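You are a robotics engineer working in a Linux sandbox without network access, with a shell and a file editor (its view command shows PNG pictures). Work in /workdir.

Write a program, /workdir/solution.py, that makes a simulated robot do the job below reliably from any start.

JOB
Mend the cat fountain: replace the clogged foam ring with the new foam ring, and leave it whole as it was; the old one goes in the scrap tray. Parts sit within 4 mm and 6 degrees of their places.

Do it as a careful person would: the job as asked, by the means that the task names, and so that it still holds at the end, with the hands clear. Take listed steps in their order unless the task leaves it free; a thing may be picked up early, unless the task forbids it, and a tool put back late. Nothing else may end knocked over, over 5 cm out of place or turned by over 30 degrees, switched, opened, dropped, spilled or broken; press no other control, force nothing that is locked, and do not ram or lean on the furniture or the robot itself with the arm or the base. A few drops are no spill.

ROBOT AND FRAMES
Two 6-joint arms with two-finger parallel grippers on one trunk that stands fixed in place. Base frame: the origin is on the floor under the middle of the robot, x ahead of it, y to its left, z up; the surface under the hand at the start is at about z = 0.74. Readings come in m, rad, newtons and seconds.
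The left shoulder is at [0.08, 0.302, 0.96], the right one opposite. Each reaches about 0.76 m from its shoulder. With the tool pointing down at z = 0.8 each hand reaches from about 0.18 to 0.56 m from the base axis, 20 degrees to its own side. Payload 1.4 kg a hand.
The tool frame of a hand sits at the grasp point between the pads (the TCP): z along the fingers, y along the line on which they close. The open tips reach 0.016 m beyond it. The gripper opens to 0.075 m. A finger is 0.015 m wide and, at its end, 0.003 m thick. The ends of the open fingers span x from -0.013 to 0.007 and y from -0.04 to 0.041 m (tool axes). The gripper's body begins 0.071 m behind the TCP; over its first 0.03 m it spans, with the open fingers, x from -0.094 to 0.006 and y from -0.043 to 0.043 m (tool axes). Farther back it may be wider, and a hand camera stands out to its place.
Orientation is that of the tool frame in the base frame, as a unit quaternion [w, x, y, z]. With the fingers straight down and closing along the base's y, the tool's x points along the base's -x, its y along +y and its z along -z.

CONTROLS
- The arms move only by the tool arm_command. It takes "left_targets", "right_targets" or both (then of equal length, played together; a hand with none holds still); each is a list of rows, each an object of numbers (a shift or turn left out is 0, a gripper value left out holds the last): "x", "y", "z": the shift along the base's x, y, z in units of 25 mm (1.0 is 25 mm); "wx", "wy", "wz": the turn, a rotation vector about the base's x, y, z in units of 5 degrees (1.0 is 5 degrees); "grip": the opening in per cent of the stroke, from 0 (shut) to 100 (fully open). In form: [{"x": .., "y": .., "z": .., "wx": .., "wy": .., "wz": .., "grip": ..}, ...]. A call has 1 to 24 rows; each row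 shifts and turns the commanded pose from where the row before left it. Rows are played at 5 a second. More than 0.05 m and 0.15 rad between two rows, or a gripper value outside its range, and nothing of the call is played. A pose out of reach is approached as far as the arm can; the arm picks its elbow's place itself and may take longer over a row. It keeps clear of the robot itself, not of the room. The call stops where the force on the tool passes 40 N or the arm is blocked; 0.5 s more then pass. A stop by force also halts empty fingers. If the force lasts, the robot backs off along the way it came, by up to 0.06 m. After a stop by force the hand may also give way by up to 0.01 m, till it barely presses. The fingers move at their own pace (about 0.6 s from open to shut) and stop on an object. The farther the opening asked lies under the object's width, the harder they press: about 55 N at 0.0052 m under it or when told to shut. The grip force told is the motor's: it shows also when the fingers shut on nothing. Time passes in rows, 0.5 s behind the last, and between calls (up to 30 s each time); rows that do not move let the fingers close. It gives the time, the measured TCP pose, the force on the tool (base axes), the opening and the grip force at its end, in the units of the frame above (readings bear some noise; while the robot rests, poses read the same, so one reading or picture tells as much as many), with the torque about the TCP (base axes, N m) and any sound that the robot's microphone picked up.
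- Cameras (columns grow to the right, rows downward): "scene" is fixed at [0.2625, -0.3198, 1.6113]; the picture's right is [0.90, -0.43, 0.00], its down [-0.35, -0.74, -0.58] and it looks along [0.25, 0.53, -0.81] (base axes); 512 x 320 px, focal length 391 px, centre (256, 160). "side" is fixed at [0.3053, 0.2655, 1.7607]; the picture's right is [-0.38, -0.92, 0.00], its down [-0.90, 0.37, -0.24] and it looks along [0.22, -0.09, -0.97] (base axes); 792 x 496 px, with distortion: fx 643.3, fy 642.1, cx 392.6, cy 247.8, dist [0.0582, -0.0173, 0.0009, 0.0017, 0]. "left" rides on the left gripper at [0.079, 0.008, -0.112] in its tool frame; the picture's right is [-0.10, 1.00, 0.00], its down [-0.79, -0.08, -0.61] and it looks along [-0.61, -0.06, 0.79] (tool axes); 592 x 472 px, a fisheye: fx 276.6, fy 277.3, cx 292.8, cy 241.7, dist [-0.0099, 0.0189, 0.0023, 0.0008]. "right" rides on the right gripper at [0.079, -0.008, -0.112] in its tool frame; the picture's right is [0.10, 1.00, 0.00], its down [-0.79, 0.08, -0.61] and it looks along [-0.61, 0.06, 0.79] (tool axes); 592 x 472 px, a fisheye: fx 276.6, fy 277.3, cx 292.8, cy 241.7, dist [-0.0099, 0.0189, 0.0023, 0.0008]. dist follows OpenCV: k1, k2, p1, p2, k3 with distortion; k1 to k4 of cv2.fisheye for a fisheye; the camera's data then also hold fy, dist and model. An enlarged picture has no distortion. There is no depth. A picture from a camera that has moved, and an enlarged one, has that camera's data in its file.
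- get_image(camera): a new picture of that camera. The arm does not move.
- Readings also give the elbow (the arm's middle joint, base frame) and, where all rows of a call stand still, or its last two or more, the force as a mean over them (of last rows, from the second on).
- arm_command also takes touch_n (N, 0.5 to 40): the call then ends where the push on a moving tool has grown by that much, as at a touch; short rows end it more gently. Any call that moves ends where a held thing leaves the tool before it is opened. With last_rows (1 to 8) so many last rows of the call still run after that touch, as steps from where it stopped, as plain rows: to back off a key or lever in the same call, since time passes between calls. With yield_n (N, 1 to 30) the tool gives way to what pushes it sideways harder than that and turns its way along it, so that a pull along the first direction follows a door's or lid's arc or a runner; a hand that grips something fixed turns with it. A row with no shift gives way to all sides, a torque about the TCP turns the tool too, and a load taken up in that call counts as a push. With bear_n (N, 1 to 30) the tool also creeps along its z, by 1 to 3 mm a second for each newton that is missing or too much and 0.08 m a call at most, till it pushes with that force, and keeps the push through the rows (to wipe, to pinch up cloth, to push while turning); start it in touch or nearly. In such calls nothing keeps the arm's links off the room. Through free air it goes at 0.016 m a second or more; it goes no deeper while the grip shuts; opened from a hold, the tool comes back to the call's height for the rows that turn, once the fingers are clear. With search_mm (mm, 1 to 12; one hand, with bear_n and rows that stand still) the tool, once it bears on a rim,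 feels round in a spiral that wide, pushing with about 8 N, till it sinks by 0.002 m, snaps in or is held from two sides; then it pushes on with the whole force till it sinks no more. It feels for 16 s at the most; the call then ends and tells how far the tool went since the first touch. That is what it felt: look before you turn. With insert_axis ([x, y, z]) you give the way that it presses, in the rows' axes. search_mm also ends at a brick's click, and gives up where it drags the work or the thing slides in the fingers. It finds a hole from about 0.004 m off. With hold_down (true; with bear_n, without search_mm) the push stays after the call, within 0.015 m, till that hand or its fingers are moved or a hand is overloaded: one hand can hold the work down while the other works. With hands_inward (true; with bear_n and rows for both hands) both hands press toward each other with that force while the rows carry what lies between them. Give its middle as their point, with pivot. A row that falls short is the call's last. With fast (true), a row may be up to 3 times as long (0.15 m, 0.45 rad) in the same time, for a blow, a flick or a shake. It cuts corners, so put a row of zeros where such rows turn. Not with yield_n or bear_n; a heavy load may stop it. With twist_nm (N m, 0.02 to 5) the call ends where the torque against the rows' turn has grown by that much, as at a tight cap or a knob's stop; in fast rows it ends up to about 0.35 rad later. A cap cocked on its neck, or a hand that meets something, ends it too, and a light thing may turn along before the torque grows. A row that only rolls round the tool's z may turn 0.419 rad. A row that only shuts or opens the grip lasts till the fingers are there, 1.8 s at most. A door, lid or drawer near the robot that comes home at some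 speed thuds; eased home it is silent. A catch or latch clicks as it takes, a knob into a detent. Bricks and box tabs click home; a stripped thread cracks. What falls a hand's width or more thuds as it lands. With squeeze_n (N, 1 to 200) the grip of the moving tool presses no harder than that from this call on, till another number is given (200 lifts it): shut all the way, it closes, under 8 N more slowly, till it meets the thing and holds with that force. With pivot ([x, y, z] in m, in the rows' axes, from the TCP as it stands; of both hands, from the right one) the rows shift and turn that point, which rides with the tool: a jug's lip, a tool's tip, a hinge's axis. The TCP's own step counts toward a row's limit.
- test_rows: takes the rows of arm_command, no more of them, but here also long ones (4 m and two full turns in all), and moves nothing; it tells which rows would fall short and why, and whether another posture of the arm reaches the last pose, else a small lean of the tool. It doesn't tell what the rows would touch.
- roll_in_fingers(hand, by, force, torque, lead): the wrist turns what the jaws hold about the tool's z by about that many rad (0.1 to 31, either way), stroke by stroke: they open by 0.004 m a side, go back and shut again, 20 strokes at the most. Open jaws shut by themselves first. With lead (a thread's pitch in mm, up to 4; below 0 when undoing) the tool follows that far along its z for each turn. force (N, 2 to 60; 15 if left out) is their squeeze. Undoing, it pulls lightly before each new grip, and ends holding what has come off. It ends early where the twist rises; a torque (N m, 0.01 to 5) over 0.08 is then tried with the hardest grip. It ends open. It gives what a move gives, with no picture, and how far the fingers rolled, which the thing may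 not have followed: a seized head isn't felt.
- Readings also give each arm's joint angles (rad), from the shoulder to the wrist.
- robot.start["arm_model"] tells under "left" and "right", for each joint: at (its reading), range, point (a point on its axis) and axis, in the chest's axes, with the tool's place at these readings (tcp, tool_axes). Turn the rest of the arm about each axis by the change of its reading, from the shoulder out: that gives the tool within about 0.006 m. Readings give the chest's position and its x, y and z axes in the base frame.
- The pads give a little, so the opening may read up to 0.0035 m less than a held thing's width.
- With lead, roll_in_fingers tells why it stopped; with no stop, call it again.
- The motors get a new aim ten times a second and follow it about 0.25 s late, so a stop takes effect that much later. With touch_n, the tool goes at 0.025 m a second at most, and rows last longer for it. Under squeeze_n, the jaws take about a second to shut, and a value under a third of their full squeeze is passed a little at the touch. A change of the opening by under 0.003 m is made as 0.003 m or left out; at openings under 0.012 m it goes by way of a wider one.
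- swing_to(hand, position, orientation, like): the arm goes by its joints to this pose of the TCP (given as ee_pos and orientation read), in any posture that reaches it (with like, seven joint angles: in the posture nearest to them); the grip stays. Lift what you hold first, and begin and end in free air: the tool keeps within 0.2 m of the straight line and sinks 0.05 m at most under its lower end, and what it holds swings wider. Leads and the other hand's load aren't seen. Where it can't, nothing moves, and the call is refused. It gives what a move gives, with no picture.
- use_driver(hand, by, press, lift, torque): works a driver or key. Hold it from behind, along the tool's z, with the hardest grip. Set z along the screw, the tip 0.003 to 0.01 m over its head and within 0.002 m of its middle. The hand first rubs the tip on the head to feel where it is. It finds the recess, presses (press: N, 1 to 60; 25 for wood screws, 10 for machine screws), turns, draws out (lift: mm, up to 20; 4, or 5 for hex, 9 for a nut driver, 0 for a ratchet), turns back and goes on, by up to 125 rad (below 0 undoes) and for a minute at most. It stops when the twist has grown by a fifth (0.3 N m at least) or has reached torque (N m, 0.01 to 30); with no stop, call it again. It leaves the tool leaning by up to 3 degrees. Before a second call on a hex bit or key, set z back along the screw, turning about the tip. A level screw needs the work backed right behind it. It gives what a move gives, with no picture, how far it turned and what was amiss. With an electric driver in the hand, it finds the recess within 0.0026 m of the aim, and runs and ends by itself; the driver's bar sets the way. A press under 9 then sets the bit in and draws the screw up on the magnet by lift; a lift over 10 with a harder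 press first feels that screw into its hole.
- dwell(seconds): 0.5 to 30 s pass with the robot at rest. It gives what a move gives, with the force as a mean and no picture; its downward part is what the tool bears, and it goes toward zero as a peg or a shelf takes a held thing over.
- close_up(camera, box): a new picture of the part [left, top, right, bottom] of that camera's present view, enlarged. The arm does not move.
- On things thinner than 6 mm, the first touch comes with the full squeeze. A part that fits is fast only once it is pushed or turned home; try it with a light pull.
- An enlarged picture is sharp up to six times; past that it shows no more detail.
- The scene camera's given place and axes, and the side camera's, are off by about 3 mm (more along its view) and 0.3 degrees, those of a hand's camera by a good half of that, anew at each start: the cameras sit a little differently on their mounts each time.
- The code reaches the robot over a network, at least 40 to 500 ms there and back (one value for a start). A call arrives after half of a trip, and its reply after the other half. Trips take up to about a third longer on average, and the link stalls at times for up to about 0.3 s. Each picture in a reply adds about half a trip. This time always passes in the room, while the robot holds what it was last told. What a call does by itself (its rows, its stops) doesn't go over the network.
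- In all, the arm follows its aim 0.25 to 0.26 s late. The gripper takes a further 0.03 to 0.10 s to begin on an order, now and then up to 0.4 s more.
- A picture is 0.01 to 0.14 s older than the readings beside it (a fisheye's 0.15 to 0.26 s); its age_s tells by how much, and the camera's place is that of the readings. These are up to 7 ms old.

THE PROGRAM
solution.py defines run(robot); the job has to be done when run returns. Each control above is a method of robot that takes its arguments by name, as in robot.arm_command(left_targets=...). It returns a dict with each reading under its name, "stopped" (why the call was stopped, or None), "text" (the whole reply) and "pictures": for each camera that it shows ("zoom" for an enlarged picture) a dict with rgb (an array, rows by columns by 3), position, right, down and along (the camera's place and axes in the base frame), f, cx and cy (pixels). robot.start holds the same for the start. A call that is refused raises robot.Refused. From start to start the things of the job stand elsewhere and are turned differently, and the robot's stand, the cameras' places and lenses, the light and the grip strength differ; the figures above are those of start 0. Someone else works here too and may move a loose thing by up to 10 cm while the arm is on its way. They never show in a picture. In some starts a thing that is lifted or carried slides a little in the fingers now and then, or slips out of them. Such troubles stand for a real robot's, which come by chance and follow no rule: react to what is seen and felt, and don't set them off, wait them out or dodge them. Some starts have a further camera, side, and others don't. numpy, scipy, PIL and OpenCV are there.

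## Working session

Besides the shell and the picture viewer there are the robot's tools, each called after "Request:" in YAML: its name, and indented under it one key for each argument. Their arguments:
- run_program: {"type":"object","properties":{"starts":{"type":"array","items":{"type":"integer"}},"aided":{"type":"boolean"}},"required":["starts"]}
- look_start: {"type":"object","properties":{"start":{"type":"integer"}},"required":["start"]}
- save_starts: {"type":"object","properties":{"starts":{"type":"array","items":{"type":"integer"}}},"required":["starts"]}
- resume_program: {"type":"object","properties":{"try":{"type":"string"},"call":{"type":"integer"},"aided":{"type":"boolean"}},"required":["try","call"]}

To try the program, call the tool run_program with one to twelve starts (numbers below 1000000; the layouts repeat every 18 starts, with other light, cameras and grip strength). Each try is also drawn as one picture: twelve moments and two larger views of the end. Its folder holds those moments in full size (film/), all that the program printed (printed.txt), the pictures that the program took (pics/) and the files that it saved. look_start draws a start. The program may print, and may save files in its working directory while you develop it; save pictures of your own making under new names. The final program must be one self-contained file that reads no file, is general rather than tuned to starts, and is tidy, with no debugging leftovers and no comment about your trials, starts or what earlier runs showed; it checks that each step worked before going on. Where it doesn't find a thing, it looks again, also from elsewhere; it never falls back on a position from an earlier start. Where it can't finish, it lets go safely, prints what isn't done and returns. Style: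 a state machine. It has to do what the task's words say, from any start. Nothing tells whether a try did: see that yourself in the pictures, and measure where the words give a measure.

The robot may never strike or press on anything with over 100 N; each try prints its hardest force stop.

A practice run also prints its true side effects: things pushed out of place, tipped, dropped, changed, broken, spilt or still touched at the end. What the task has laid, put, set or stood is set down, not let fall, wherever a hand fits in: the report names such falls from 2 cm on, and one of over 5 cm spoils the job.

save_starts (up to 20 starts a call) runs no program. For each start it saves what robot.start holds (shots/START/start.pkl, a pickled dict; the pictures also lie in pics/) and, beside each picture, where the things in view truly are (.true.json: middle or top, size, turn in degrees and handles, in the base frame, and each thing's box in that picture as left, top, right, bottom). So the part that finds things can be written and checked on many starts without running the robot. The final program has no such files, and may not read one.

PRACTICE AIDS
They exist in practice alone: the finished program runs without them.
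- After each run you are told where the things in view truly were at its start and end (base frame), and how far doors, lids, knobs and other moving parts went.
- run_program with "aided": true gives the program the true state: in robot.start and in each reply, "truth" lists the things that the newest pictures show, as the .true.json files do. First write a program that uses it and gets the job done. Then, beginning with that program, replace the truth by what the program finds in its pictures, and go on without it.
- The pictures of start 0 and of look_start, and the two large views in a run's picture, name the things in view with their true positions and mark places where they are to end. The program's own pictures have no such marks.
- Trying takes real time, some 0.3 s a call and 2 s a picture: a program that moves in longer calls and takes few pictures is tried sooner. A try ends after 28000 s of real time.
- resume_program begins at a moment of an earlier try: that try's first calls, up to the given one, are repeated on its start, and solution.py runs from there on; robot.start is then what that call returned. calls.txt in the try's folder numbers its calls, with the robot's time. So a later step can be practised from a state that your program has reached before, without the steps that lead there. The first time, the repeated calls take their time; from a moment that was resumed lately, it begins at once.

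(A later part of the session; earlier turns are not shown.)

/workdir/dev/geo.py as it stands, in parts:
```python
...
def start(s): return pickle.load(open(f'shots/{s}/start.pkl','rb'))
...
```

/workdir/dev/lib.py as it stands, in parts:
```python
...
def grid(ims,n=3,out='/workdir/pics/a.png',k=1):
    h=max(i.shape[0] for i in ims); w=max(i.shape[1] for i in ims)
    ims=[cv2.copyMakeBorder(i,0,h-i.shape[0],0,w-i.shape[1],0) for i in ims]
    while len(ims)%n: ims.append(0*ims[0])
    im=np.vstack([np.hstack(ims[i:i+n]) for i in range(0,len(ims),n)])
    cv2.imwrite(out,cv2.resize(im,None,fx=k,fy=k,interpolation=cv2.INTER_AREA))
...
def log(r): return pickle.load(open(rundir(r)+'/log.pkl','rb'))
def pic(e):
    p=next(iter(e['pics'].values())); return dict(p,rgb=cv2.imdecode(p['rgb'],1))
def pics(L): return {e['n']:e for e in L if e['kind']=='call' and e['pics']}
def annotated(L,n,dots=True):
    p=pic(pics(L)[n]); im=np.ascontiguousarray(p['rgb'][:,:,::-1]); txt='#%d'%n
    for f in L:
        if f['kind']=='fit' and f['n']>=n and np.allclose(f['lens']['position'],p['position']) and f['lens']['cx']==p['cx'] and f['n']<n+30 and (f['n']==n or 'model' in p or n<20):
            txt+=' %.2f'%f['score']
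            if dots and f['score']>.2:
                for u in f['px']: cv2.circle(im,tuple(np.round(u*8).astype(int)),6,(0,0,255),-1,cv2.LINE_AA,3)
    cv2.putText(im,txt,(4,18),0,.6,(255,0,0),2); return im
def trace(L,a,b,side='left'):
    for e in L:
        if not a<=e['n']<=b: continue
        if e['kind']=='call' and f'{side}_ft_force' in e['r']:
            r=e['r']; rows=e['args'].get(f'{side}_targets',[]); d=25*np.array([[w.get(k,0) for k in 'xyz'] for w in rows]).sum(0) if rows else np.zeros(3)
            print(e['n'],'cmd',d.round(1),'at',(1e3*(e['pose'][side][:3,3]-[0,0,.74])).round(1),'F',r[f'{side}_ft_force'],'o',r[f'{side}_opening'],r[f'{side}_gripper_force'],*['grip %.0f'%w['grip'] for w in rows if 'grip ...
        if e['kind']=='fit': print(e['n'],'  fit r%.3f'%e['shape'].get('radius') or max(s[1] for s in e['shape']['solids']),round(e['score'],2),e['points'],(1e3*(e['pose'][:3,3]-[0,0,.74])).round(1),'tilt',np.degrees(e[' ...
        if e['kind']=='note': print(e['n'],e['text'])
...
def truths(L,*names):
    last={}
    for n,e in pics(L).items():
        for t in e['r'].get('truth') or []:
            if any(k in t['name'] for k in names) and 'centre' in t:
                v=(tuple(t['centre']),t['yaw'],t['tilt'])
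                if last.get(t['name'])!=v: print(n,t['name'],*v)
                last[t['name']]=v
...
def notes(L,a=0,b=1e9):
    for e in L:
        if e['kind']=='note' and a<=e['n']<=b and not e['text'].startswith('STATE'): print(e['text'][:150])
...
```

```bash
cd /workdir
cat > /tmp/p.py <<'E'
exec(open('/workdir/dev/lib.py').read())
L=log('20:3'); notes(L); truths(L,'daisy'); trace(L,298,315)
L=log('20:10'); notes(L,150,230); truths(L,'new foam')
L=log('20:8'); trace(L,372,400,'right')
E
python3 /tmp/p.py
```

```text
survey daisy #0-15 t17 cpu13.1 
  #31  heard: pop
loosen daisy #15-33 t54 cpu2.0 
take daisy #33-50 t74 cpu2.0 left l20 [0.53 0.27]
park daisy #50-65 t89 cpu1.0 
take top #65-84 t108 cpu1.3 left l20 [0.42 0.51]
park top #84-99 t126 cpu0.8 
take filter #99-119 t148 cpu1.2 left l20 [0.42  0.325]
park filter #119-133 t163 cpu0.7 
take clogged ring #133-156 t188 cpu1.9 left l20 [ 0.45 -0.05]
park clogged ring #156-170 t203 cpu0.7 
take new ring #170-188 t220 cpu1.4 left l42 [0.4332 0.1357]
fit new ring #188-215 t246 cpu1.8 
take filter #215-230 t262 cpu1.1 left l20 [0.4339 0.1361]
fit filter #230-260 t291 cpu2.0 
take top #260-274 t306 cpu1.1 left l20 [0.4334 0.1359]
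fit top #274-298 t329 cpu2.7 
#304 take daisy TROUBLE the daisy is not found
take daisy #298-304 t336 cpu1.7 left l20 [0.4329 0.1356]
recover daisy #304-311 t344 cpu0.0 
search daisy #311-315 t344 cpu2.6 
#315 take daisy TROUBLE no way was found to move the daisy
take daisy #315-315 t344 cpu0.0 left l20 [0.4329 0.1356]
recover daisy #315-316 t348 cpu0.0 
search daisy #316-316 t348 cpu0.0 
#316 take daisy TROUBLE no way was found to move the daisy
take daisy #316-316 t348 cpu0.0 left l20 [0.4329 0.1356]
recover daisy #316-317 t349 cpu0.0 
search daisy #317-317 t349 cpu0.0 
#317 take daisy TROUBLE no way was found to move the daisy
take daisy #317-317 t349 cpu0.0 left l20 [0.4329 0.1356]
recover daisy #317-318 t350 cpu0.0 
search daisy #318-318 t350 cpu0.0 
#318 take daisy TROUBLE no way was found to move the daisy
take daisy #318-318 t350 cpu0.0 left l20 [0.4329 0.1356]
recover daisy #318-319 t351 cpu0.0 
search daisy #319-319 t351 cpu0.0 
#319 take daisy TROUBLE no way was found to move the daisy
take daisy #319-319 t351 cpu0.0 left l20 [0.4329 0.1356]
recover daisy #319-320 t352 cpu0.0 
search daisy #320-320 t352 cpu0.0 
#320 take daisy TROUBLE no way was found to move the daisy
take daisy #320-320 t352 cpu0.0 left l20 [0.4329 0.1356]
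recover daisy #320-321 t353 cpu0.0 
search daisy #321-321 t353 cpu0.0 
#321 take daisy TROUBLE no way was found to move the daisy
take daisy #321-321 t353 cpu0.0 left l20 [0.4329 0.1356]
recover daisy #321-322 t354 cpu0.0 
search daisy #322-322 t354 cpu0.0 
#322 take daisy TROUBLE no way was found to move the daisy
take daisy #322-322 t354 cpu0.0 left l20 [0.4329 0.1356]
recover daisy #322-323 t355 cpu0.0 
search daisy #323-323 t355 cpu0.0 
#323 take daisy TROUBLE no way was found to move the daisy
take daisy #323-323 t355 cpu0.0 left l20 [0.4329 0.1356]
recover daisy #323-324 t356 cpu0.0 
search daisy #324-324 t356 cpu0.0 
#324 take daisy TROUBLE no way was found to move the daisy
take daisy #324-324 t356 cpu0.0 left l20 [0.4329 0.1356]
recover daisy #324-325 t357 cpu0.0 
search daisy #325-325 t357 cpu0.0 
#325 take daisy TROUBLE no way was found to move the daisy
take daisy #325-325 t357 cpu0.0 left l20 [0.4329 0.1356]
give_up daisy #325-326 t360 cpu0.0 
1 daisy spout (0.432, 0.141, 0.839) -41.0 0
36 daisy spout (0.432, 0.141, 0.84) -32.0 0
50 daisy spout (0.432, 0.141, 0.876) -33.0 2
52 daisy spout (0.532, 0.271, 0.811) -26.0 2
65 daisy spout (0.529, 0.274, 0.756) -27.0 0
301 daisy spout (0.454, 0.327, 0.762) -37.0 52
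303 daisy spout (0.444, 0.328, 0.758) -35.0 54
298   fit r0.086 0.69 523 [432.7 135.5   0.7] tilt [0.2 0.3] moved [-0.3 -0.2  0.4]
298   fit r0.086 0.71 591 [432.9 135.8  62.7] tilt [0.2 0.3] moved [0.2 0.4 0. ]
298 fit top #274-298 t329 cpu2.7 
298 STATE take daisy
299 cmd [0 0 0] at [430.  137.4 136.3] F [1.4, 0.1, -0.7] o 0.0751 0.0 grip 100 
300 cmd [ 99.4 132.3 -66.9] at [534.5 266.8  82.3] F [1.4, 0.9, 1.0] o 0.0751 0.0 
301   fit r0.026 0.46 267 [523.5 274.8  -0.6] tilt [ 1.6 -0.3] moved [-7.2  4.7 -0.9]
302 cmd [-15.7   8.3 -29.8] at [519.1 274.9  51.9] F [1.7, -1.1, 1.8] o 0.0751 0.1 
303   fit r0.026 0.07 515 [525.4 280.6  10. ] tilt [-1.3 -0.3] moved [-2.   8.1  9.7]
304   fit r0.026 0.16 134 [546.2 305.   34.8] tilt [-1.5 -1.2] moved [18.8 32.4 34.6]
304   fit r0.026 0.16 134 [546.2 305.   34.8] tilt [-1.5 -1.2] moved [18.8 32.4 34.6]
304 #304 take daisy TROUBLE the daisy is not found
304 take daisy #298-304 t336 cpu1.7 left l20 [0.4329 0.1356]
304 STATE recover daisy
305 cmd [-0.  0. 20.] at [509.4 275.3  53.8] F [-0.3, -1.0, -2.4] o 0.0751 0.1 
306 cmd [ 9.8 -0.4 19.9] at [523.6 274.6  78.6] F [-0.7, -0.4, -0.8] o 0.0751 0.2 
307 cmd [-4.6  0.3 20. ] at [519.  275.2  97.1] F [0.1, -0.9, -1.9] o 0.0751 0.1 
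308 cmd [ 0.1 -0.3 20. ] at [518.9 273.6 117.2] F [-0.2, -0.1, -1.0] o 0.0751 0.2 
309 cmd [ 0.2  1.3 20. ] at [520.6 275.3 137.2] F [-0.9, 0.3, -2.4] o 0.0751 0.0 
310 cmd [-1.5 -0.4 13.5] at [519.1 274.9 151.5] F [4.8, -0.1, -0.2] o 0.0751 0.0 
311 cmd [0 0 0] at [519.1 275.2 151.4] F [1.6, 1.1, -1.3] o 0.0751 0.1 grip 100 
311 recover daisy #304-311 t344 cpu0.0 
311 STATE search daisy
315   fit r0.026 0.08 59 [459.7 546.5   0.4] tilt [-0.3  0.5] moved [14.7 -3.5  0.2]
315   fit r0.026 0.2 55 [611.8 668.5 -16.3] tilt [ 0.1 -0.2] moved [ -8.2 -21.5 -16.5]
315   fit r0.026 0.3 49 [ 819.2 -241.8   12.7] tilt [ 0.1 -0.1] moved [ -5.8 -16.8  12.4]
315   fit r0.026 0.22 60 [522.7 374.7   4. ] tilt [ 0.2 -0.4] moved [  7.7 -10.3   3.7]
315   fit r0.026 0.17 52 [202.9   9.4   2.6] tilt [0.6 0. ] moved [22.9 -0.6  2.4]
315   fit r0.026 0.23 36 [ 771.9 -185.3   13.1] tilt [-0.1  0.2] moved [11.9  9.7 12.8]
315   fit r0.026 0.19 49 [ 634.2 -592.9    7.4] tilt [ 0.2 -0. ] moved [14.2  7.1  7.2]
315   fit r0.026 0.19 43 [836.3 204.8 -13.5] tilt [-0.2 -0.1] moved [-13.7  -5.2 -13.7]
315   fit r0.026 0.19 44 [144.3 609.7   3.6] tilt [-0.   0.1] moved [-0.7  4.7  3.3]
315   fit r0.026 0.43 43 [ 82.9 674.8  20.6] tilt [-0.4  0.2] moved [-17.1  14.8  20.4]
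315   fit r0.026 0.29 44 [116.9 167.3 -10.3] tilt [0.1 0.1] moved [ 16.9  -2.7 -10.5]
315   fit r0.026 0.3 45 [284.1 514.4  10.2] tilt [-0.2  0. ] moved [-20.9  -0.6   9.9]
315   fit r0.026 0.2 41 [105.3 489.9   0.8] tilt [0.3 0. ] moved [5.3 4.9 0.5]
315   fit r0.026 0.18 42 [142.8 636.8  -0.3] tilt [0.4 0.1] moved [ 7.8  1.8 -0.5]
315   fit r0.026 0.43 35 [526.  362.9   5.5] tilt [0.2 0.7] moved [16.  22.9  5.3]
315   fit r0.026 0.14 34 [ 682.7 -410.7    0.5] tilt [ 0. -0.] moved [ 2.7 -0.7  0.3]
315   fit r0.026 0.28 63 [559.1 381.8  21.7] tilt [-2.  -1.7] moved [33.1 18.9 21.4]
315   fit r0.026 0.12 30 [521.9 359.2  -2.2] tilt [ 0. -0.] moved [-4.1 -3.7 -2.5]
315 search daisy #311-315 t344 cpu2.6 
315 STATE take daisy
315 #315 take daisy TROUBLE no way was found to move the daisy
315 take daisy #315-315 t344 cpu0.0 left l20 [0.4329 0.1356]
315 STATE recover daisy
take clogged ring #138-162 t234 cpu1.5 left l20 [ 0.375 -0.12 ]
park clogged ring #162-178 t255 cpu0.8 
#182 take new ring TROUBLE the new ring is not found
take new ring #178-182 t260 cpu0.7 left l20 [0.5459 0.1618]
recover new ring #182-187 t267 cpu0.0 
search new ring #187-191 t267 cpu1.1 
take new ring #191-211 t294 cpu1.2 left l28 [0.5454 0.1602]
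1 new foam ring (0.431, -0.03, 0.754) 63.0 0
181 new foam ring (0.484, -0.046, 0.754) 66.0 0
211 new foam ring (0.485, -0.046, 0.78) 66.0 1
213 new foam ring (0.543, 0.16, 0.877) 89.0 1
217 new foam ring (0.537, 0.162, 0.796) 89.0 1
235 new foam ring (0.536, 0.163, 0.76) 89.0 0
372 cmd [0. 0. 0.] at [ 220.5 -354.7  261.7] F [-0.3, 0.1, 0.6] o 0.0751 0.1 
373 cmd [0. 0. 0.] at [ 220.5 -354.7  261.7] F [0.0, 0.5, -0.2] o 0.0751 0.1 
374 cmd [0. 0. 0.] at [ 220.5 -354.7  261.7] F [0.1, 0.6, -0.1] o 0.0751 0.0 
375 cmd [0. 0. 0.] at [ 220.5 -354.6  261.7] F [-0.5, -0.2, 0.3] o 0.0751 0.1 
376 cmd [0. 0. 0.] at [ 220.5 -354.7  261.7] F [-1.3, -0.3, -0.8] o 0.0751 0.0 
377 cmd [0. 0. 0.] at [ 220.4 -354.8  261.7] F [0.3, 0.9, 0.4] o 0.0751 0.1 stopped in row 2 (left hand): the force on the tool passed its limit at 40 N (the readings are from after the stop); the commanded pose is now the measured one
377   #377 stopped in row 2 (left hand): the force on the tool passed its limit at 40 N (the readings are from after the stop); the commanded pose is now the measured one heard: snap
378 cmd [0. 0. 0.] at [ 220.4 -354.8  261.7] F [0.7, 0.4, -0.1] o 0.0751 0.1 
379 cmd [0. 0. 0.] at [ 220.4 -354.7  261.7] F [0.5, 0.1, 0.8] o 0.0751 0.0 
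380 cmd [0. 0. 0.] at [ 220.4 -354.8  261.7] F [-0.6, -0.8, 0.5] o 0.0751 0.0 
381 cmd [0. 0. 0.] at [ 220.4 -354.7  261.7] F [-0.2, -0.1, -0.6] o 0.0751 0.0 
381 press clogged ring #358-381 t433 cpu0.8 
381 STATE take clogged ring
382 cmd [0 0 0] at [ 220.4 -354.7  261.7] F [0.0, -0.9, -0.3] o 0.0751 0.0 grip 100 
383 cmd [0. 0. 0.] at [ 220.4 -354.8  261.6] F [1.4, 0.6, 0.0] o 0.0751 0.0 
384 cmd [ 300.3  374.7 -194.1] at [520.8  19.1  76.8] F [1.1, -0.4, 2.8] o 0.0751 0.1 
385   fit r0.029 0.75 510 [516.3  28.1   4.3] tilt [ 0.3 -0.6] moved [-0.1  8.2  2.9]
386 cmd [-11.9   2.8 -20.4] at [510.4  19.1  52.1] F [0.5, 0.5, 1.2] o 0.0751 0.0 
387   fit r0.029 0.77 624 [518.6  23.2   1.5] tilt [-0.1  0. ] moved [0.4 0.5 0.2]
388 cmd [  0.3  -1.3 -10. ] at [509.5  18.7  43.5] F [1.2, 0.0, 1.3] o 0.0751 0.1 
389 cmd [  1.2  -1.  -10. ] at [510.2  18.   32.3] F [0.3, -0.1, 0.8] o 0.0751 0.0 
390 cmd [ 0.5 -0.3 -3.6] at [508.1  17.   25.5] F [-4.1, -3.6, 2.4] o 0.0751 0.1 
391 cmd [2.6 0.6 3.2] at [509.8  16.5  26.4] F [-1.8, -1.9, 0.9] o 0.0751 0.1 
392 cmd [0 0 0] at [512.6  19.1  30.2] F [-0.9, -1.3, 0.6] o 0.0517 9.5 grip 0 
392 #392 take clogged ring TROUBLE the fingers did not close on the clogged ring
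392 take clogged ring #381-392 t451 cpu1.3 right l49 [ 0.6892 -0.0182]
392 STATE recover clogged ring
393 cmd [0 0 0] at [513.4  18.8  30.3] F [-1.4, -1.5, 0.2] o 0.0745 0.1 grip 100 
394 cmd [ 0.  0. 20.] at [508.7  14.9  34.5] F [3.4, 3.2, -3.5] o 0.0745 0.0 
395 cmd [ 4.7  3.9 20. ] at [514.1  20.4  60.2] F [0.1, 0.7, -2.0] o 0.0745 0.0 
396 cmd [-0.7 -1.6 20. ] at [512.3  17.   76.5] F [0.7, 0.2, -2.0] o 0.0745 0.1 
397 cmd [ 1.1  1.8 20. ] at [515.2  20.4  97.2] F [3.6, 2.3, -1.8] o 0.0745 0.0 
398 cmd [-1.8 -1.6 20. ] at [514.3  18.7 114.9] F [0.6, 0.0, -2.0] o 0.0745 0.0 
399 cmd [-0.9  0.1 20. ] at [513.6  18.  134.6] F [0.7, -1.2, -1.0] o 0.0745 0.0 
400 cmd [-0.2  0.7 17.2] at [513.9  17.9 151.7] F [-0.3, -0.9, -2.2] o 0.0745 0.1 
```

```bash
cd /workdir && cat > /tmp/p.py <<'E'
exec(open('/workdir/dev/lib.py').read())
L=log('20:3'); P=pics(L)
ims=[annotated(L,301),annotated(L,303)]+[np.ascontiguousarray(pic(P[n])['rgb'][:,:,::-1]) for n in (312,313,314,315) if n in P]
grid(ims,3)
E
python3 /tmp/p.py
```

```text
(no output)
```

View /workdir/pics/a.png

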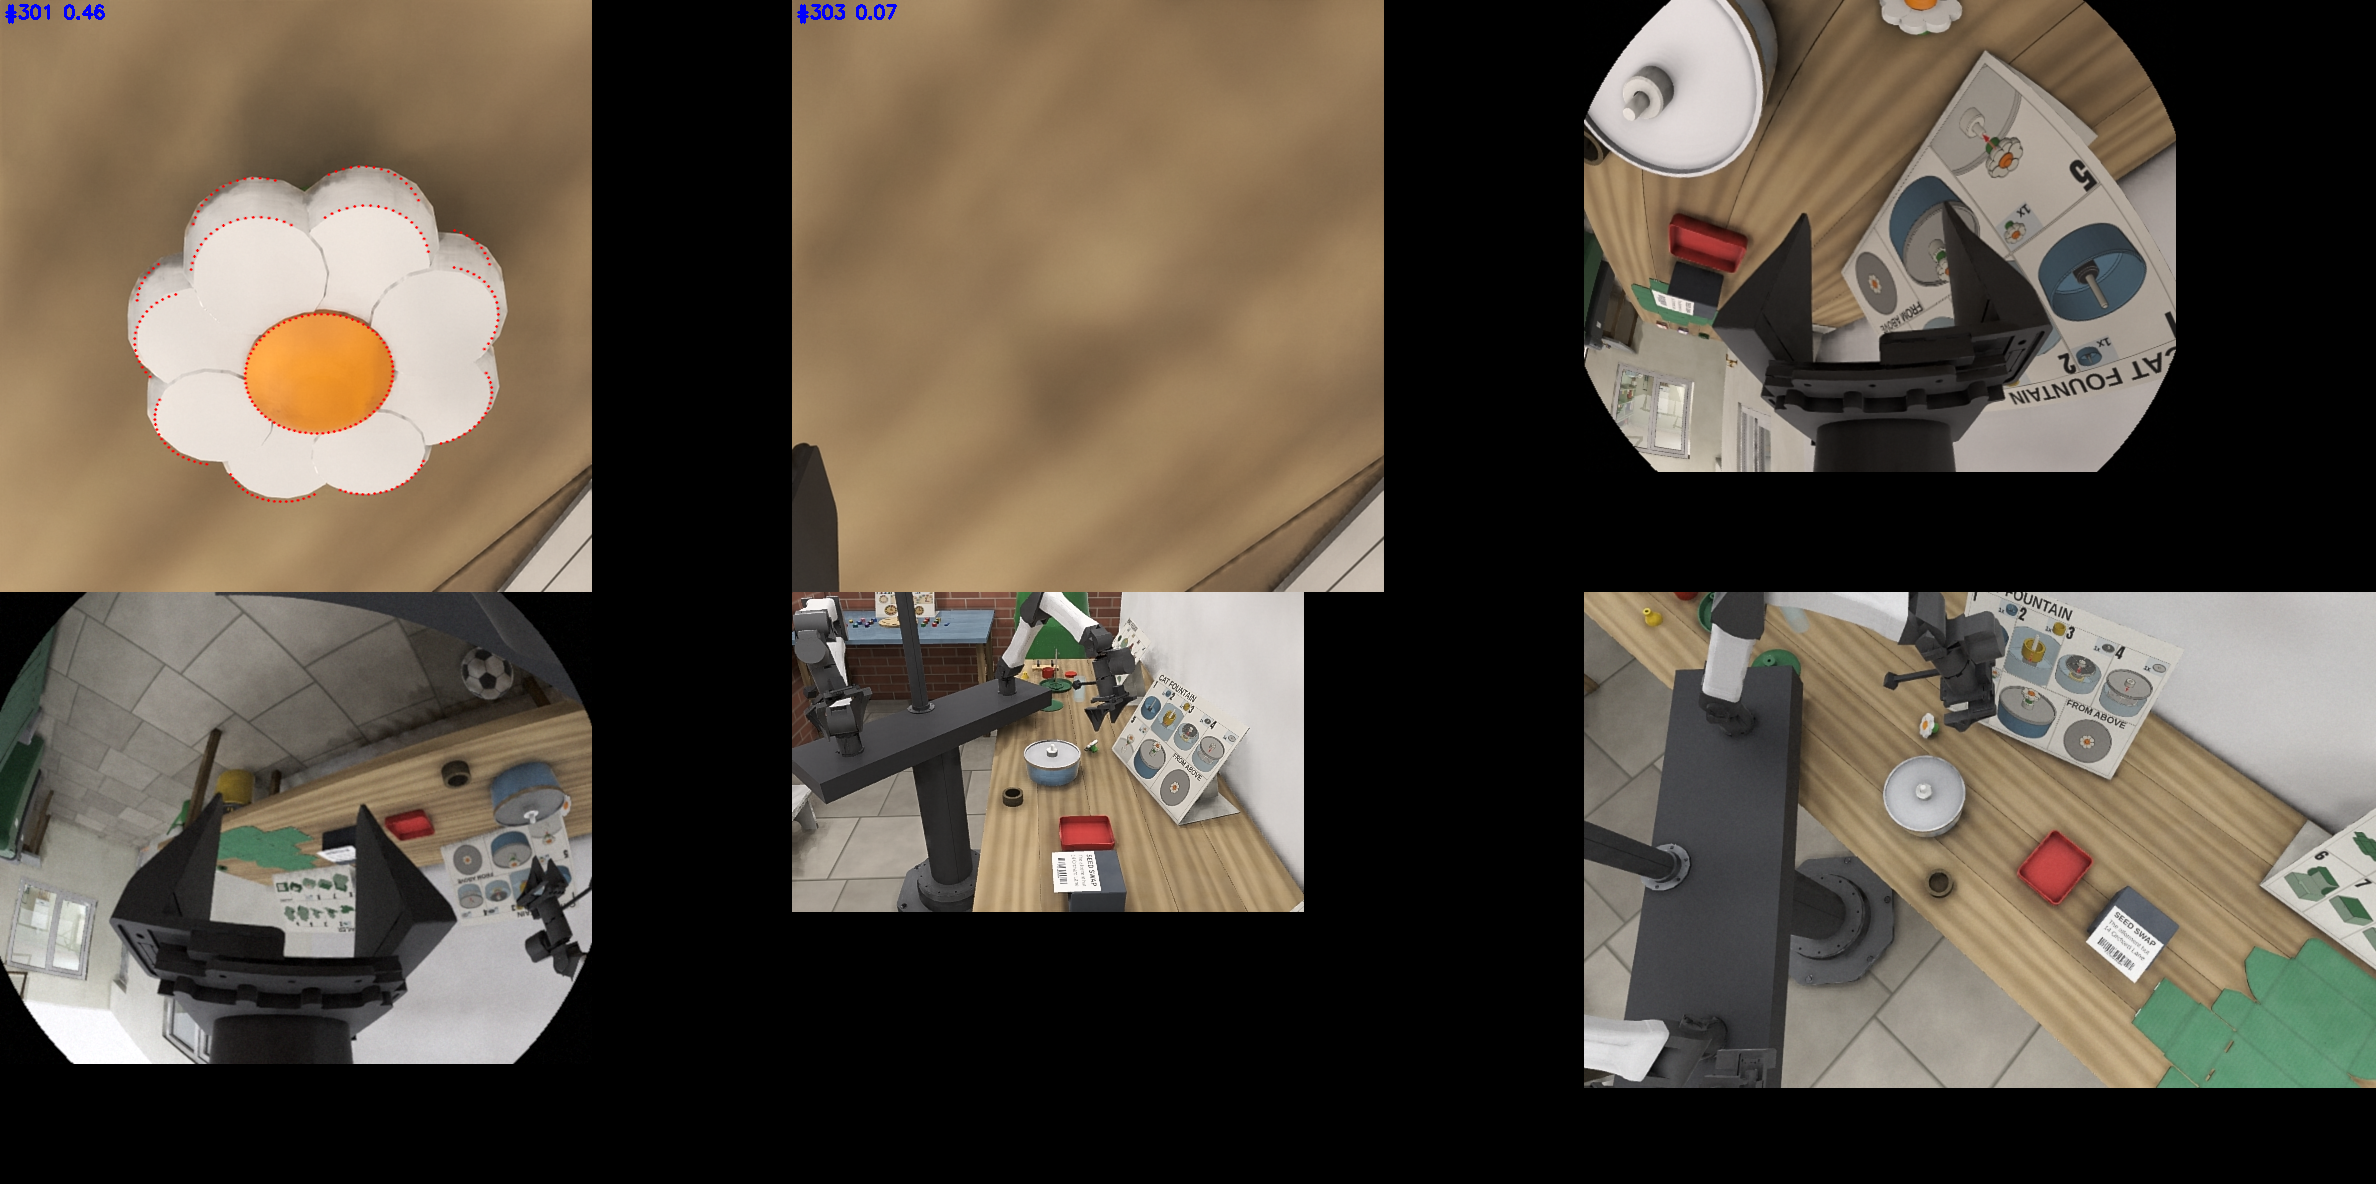

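```bash
cd /workdir && cat > /tmp/p.py <<'E'
exec(open('/workdir/dev/lib.py').read())
for r in ('20:8','20:10','20:5','20:3'):
    L=log(r); st=''
    out=[]
    for e in L:
        if e['kind']=='note' and e['text'].startswith('STATE'): st=e['text']
        if e['kind']=='call' and 'clogged' in st and e['n']<300 and 'left_opening' in e['r']:
            v=(e['r']['left_opening'],e['r']['left_gripper_force'])
            if not out or abs(out[-1][1][0]-v[0])>.0005: out.append((e['n'],v))
    print(r,out)
L=log('20:8'); notes(L,0,385)
P=pics(L); ns=[n for n in P if 150<n<185]; print(ns)
grid([annotated(L,n) for n in ns[:6]],3,k=.7)
E
python3 /tmp/p.py
```

```text
20:8 [(133, (0.0751, 0.0)), (143, (0.0578, 7.5)), (169, (0.0748, 0.1))]
20:10 [(139, (0.0747, 0.2)), (148, (0.0564, 10.5)), (174, (0.075, 0.0))]
20:5 [(139, (0.0748, 0.1)), (149, (0.0558, 10.1)), (173, (0.0666, 0.1))]
20:3 [(134, (0.0748, 0.0)), (143, (0.056, 6.8)), (166, (0.0751, 0.0))]
survey daisy #0-15 t17 cpu13.5 
  #33  heard: pop
loosen daisy #15-35 t59 cpu2.0 
take daisy #35-51 t78 cpu2.0 left l20 [0.32 0.15]
park daisy #51-64 t93 cpu1.1 
take top #64-82 t113 cpu1.2 left l20 [0.4   0.355]
park top #82-97 t131 cpu0.7 
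take filter #97-118 t155 cpu1.3 left l20 [0.375 0.02 ]
park filter #118-132 t170 cpu0.8 
take clogged ring #132-156 t197 cpu2.2 left l20 [0.515 0.02 ]
park clogged ring #156-173 t216 cpu0.6 
take new ring #173-189 t232 cpu1.2 left l28 [0.4861 0.161 ]
fit new ring #189-216 t259 cpu1.8 
take filter #216-232 t277 cpu1.2 left l20 [0.4866 0.161 ]
fit filter #232-261 t306 cpu1.9 
take top #261-278 t325 cpu1.1 left l20 [0.4864 0.161 ]
fit top #278-318 t363 cpu3.2 
take daisy #318-331 t378 cpu1.5 left l20 [0.4866 0.1599]
fit daisy #331-358 t405 cpu2.3 
  #377 stopped in row 2 (left hand): the force on the tool passed its limit at 40 N (the readings are from after the stop); the commanded pose is now 
press clogged ring #358-381 t433 cpu0.8 
[156, 158, 173, 176, 179]
```

View /workdir/pics/a.png

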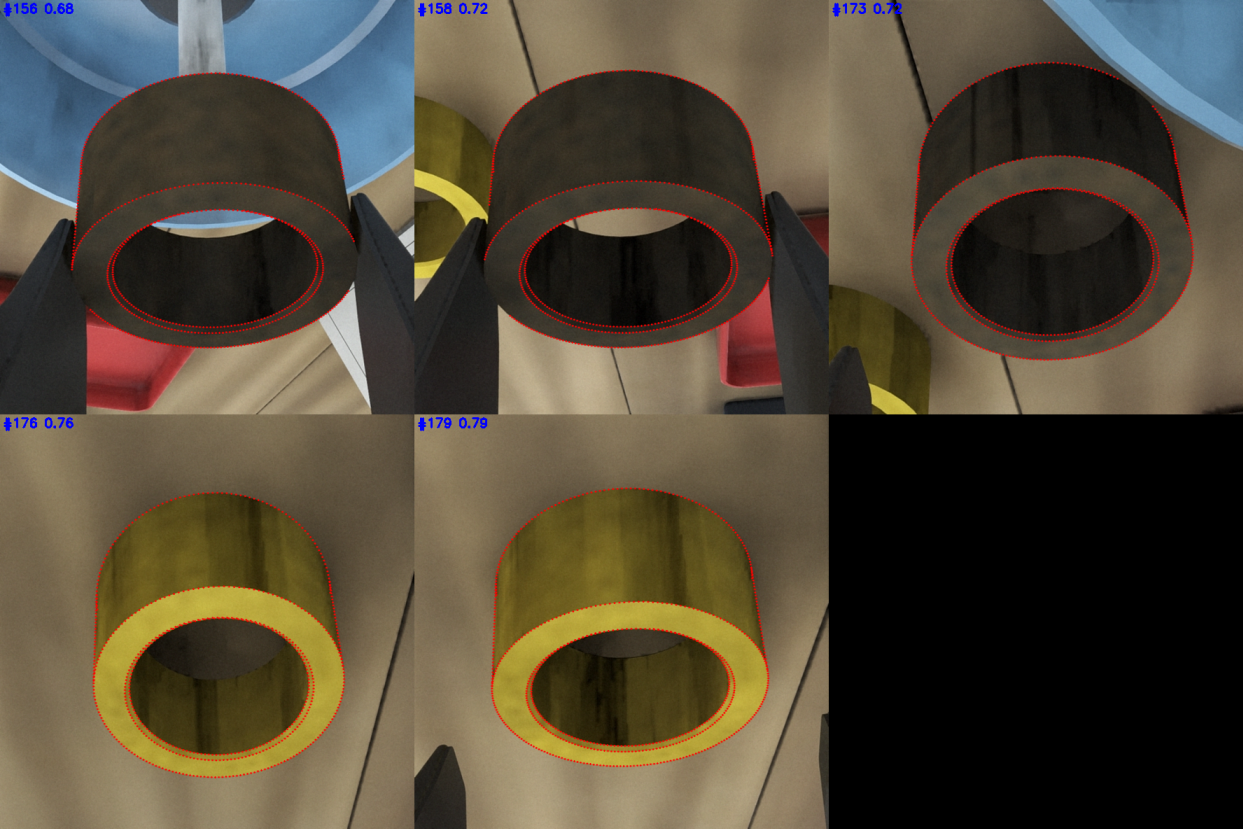

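```bash
cd /workdir && cat > /tmp/p.py <<'E'
exec(open('/workdir/dev/lib.py').read())
for r in ('20:8','20:10'):
    L=log(r); truths(L,'clogged')
    print([(e['n'],e['r']['right_opening'],e['r']['right_gripper_force']) for e in L if e['kind']=='call' and e['n']>380 and e['args'].get('right_targets',[{}])[0].get('grip')==0])
L=log('20:10'); trace(L,418,431,'right')
E
python3 /tmp/p.py; ls runs/020_start10/film
```

```text
118 clogged foam ring (0.489, 0.157, 0.76) -108.0 0
156 clogged foam ring (0.489, 0.158, 0.868) -108.0 0
158 clogged foam ring (0.524, 0.017, 0.811) -135.0 2
173 clogged foam ring (0.519, 0.017, 0.754) -136.0 0
404 clogged foam ring (0.519, 0.018, 0.754) -135.0 0
422 clogged foam ring (0.519, 0.019, 0.754) -135.0 0
440 clogged foam ring (0.52, 0.019, 0.754) -134.0 0
458 clogged foam ring (0.519, 0.021, 0.754) -133.0 0
478 clogged foam ring (0.519, 0.022, 0.754) -131.0 0
497 clogged foam ring (0.521, 0.022, 0.754) -130.0 0
514 clogged foam ring (0.522, 0.023, 0.754) -129.0 0
532 clogged foam ring (0.523, 0.024, 0.754) -130.0 0
550 clogged foam ring (0.525, 0.024, 0.754) -130.0 0
568 clogged foam ring (0.526, 0.026, 0.754) -130.0 0
585 clogged foam ring (0.528, 0.026, 0.754) -130.0 0
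[(392, 0.0517, 9.5), (410, 0.0517, 2.3), (428, 0.0479, 7.7), (446, 0.0503, 7.1), (466, 0.0507, 8.6), (485, 0.0456, 6.4), (503, 0.0517, 1.7), (520, 0.0479, 6.6), (538, 0.0486, 3.3), (556, 0.0524, 2.3), (573, 0.0486, 10.4), (591, 0.0496, 2.4)]
123 clogged foam ring (0.537, 0.163, 0.76) -65.0 0
162 clogged foam ring (0.538, 0.163, 0.877) -65.0 0
164 clogged foam ring (0.373, -0.119, 0.807) -102.0 1
178 clogged foam ring (0.368, -0.12, 0.754) -103.0 0
443 clogged foam ring (0.368, -0.119, 0.754) -104.0 0
461 clogged foam ring (0.369, -0.12, 0.754) -105.0 0
498 clogged foam ring (0.369, -0.119, 0.754) -105.0 0
517 clogged foam ring (0.37, -0.119, 0.754) -105.0 0
554 clogged foam ring (0.371, -0.119, 0.754) -105.0 0
572 clogged foam ring (0.372, -0.119, 0.754) -105.0 0
590 clogged foam ring (0.373, -0.12, 0.754) -105.0 0
[(431, 0.0507, 7.3), (449, 0.0498, 6.7), (467, 0.0501, 3.5), (486, 0.0474, 5.8), (505, 0.0501, 7.2), (523, 0.0486, 6.8), (542, 0.048, 7.9), (560, 0.0504, 6.9), (578, 0.0495, 5.3), (596, 0.0522, 2.1), (616, 0.0495, 11.2)]
418 cmd [0. 0. 0.] at [ 213.3 -364.3  261.5] F [-0.4, -0.6, 0.3] o 0.075 0.1 
418 press clogged ring #395-418 t553 cpu0.9 
418 STATE take clogged ring
419 cmd [0 0 0] at [ 213.3 -364.3  261.5] F [-0.3, 0.4, 0.4] o 0.075 0.0 grip 100 
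420 cmd [0. 0. 0.] at [ 213.3 -364.3  261.5] F [0.0, -0.3, -0.3] o 0.075 0.0 
421 cmd [ 151.4  244.4 -197.3] at [ 370.2 -124.2   68.7] F [-1.8, -1.3, 0.7] o 0.075 0.1 
422   fit r0.029 0.73 688 [ 367.  -120.     7.2] tilt [-0.7 -1. ] moved [-6.4  3.4  7.7]
423 cmd [-9.5  0.2 -5. ] at [ 367.3 -127.1   55.6] F [3.6, 1.9, -0.2] o 0.075 0.0 
424 cmd [-3.1 -0.8  1.1] at [ 362.6 -128.1   53.5] F [1.8, 1.5, -1.1] o 0.075 0.1 
425   fit r0.029 0.74 695 [ 369.6 -124.2    0.9] tilt [ 0.  -0.3] moved [-0.4  0.7  1.1]
426 cmd [ 1.6  0.8 -9.7] at [ 367.7 -124.7   50.9] F [1.0, -0.7, 1.4] o 0.075 0.0 
427 cmd [-3.1 -2.9 -9.9] at [ 362.8 -127.7   39.6] F [-0.9, -0.6, -0.2] o 0.075 0.1 
428 cmd [ 1.6  0.3 -7.6] at [ 364.7 -127.4   32.8] F [0.0, -0.7, 1.1] o 0.075 0.0 
429 cmd [-0.3 -0.1 -2.9] at [ 366.2 -127.    29.8] F [-1.1, 0.7, -1.0] o 0.075 0.1 
430 cmd [-1.8 -0.5  1.9] at [ 364.3 -127.8   29.1] F [0.6, 0.1, 0.3] o 0.075 0.0 
431 cmd [0 0 0] at [ 362.2 -128.1   27.6] F [1.3, 1.5, 0.6] o 0.0507 7.3 grip 0 
431 #431 take clogged ring TROUBLE the fingers did not close on the clogged ring
431 take clogged ring #418-431 t575 cpu0.8 right l20 [ 0.5312 -0.1642]
431 STATE recover clogged ring
00_0s.png
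01_44s.png
02_79s.png
03_115s.png
04_162s.png
05_224s.png
06_269s.png
07_369s.png
08_506s.png
09_624s.png
10_730s.png
11_822s.png
```

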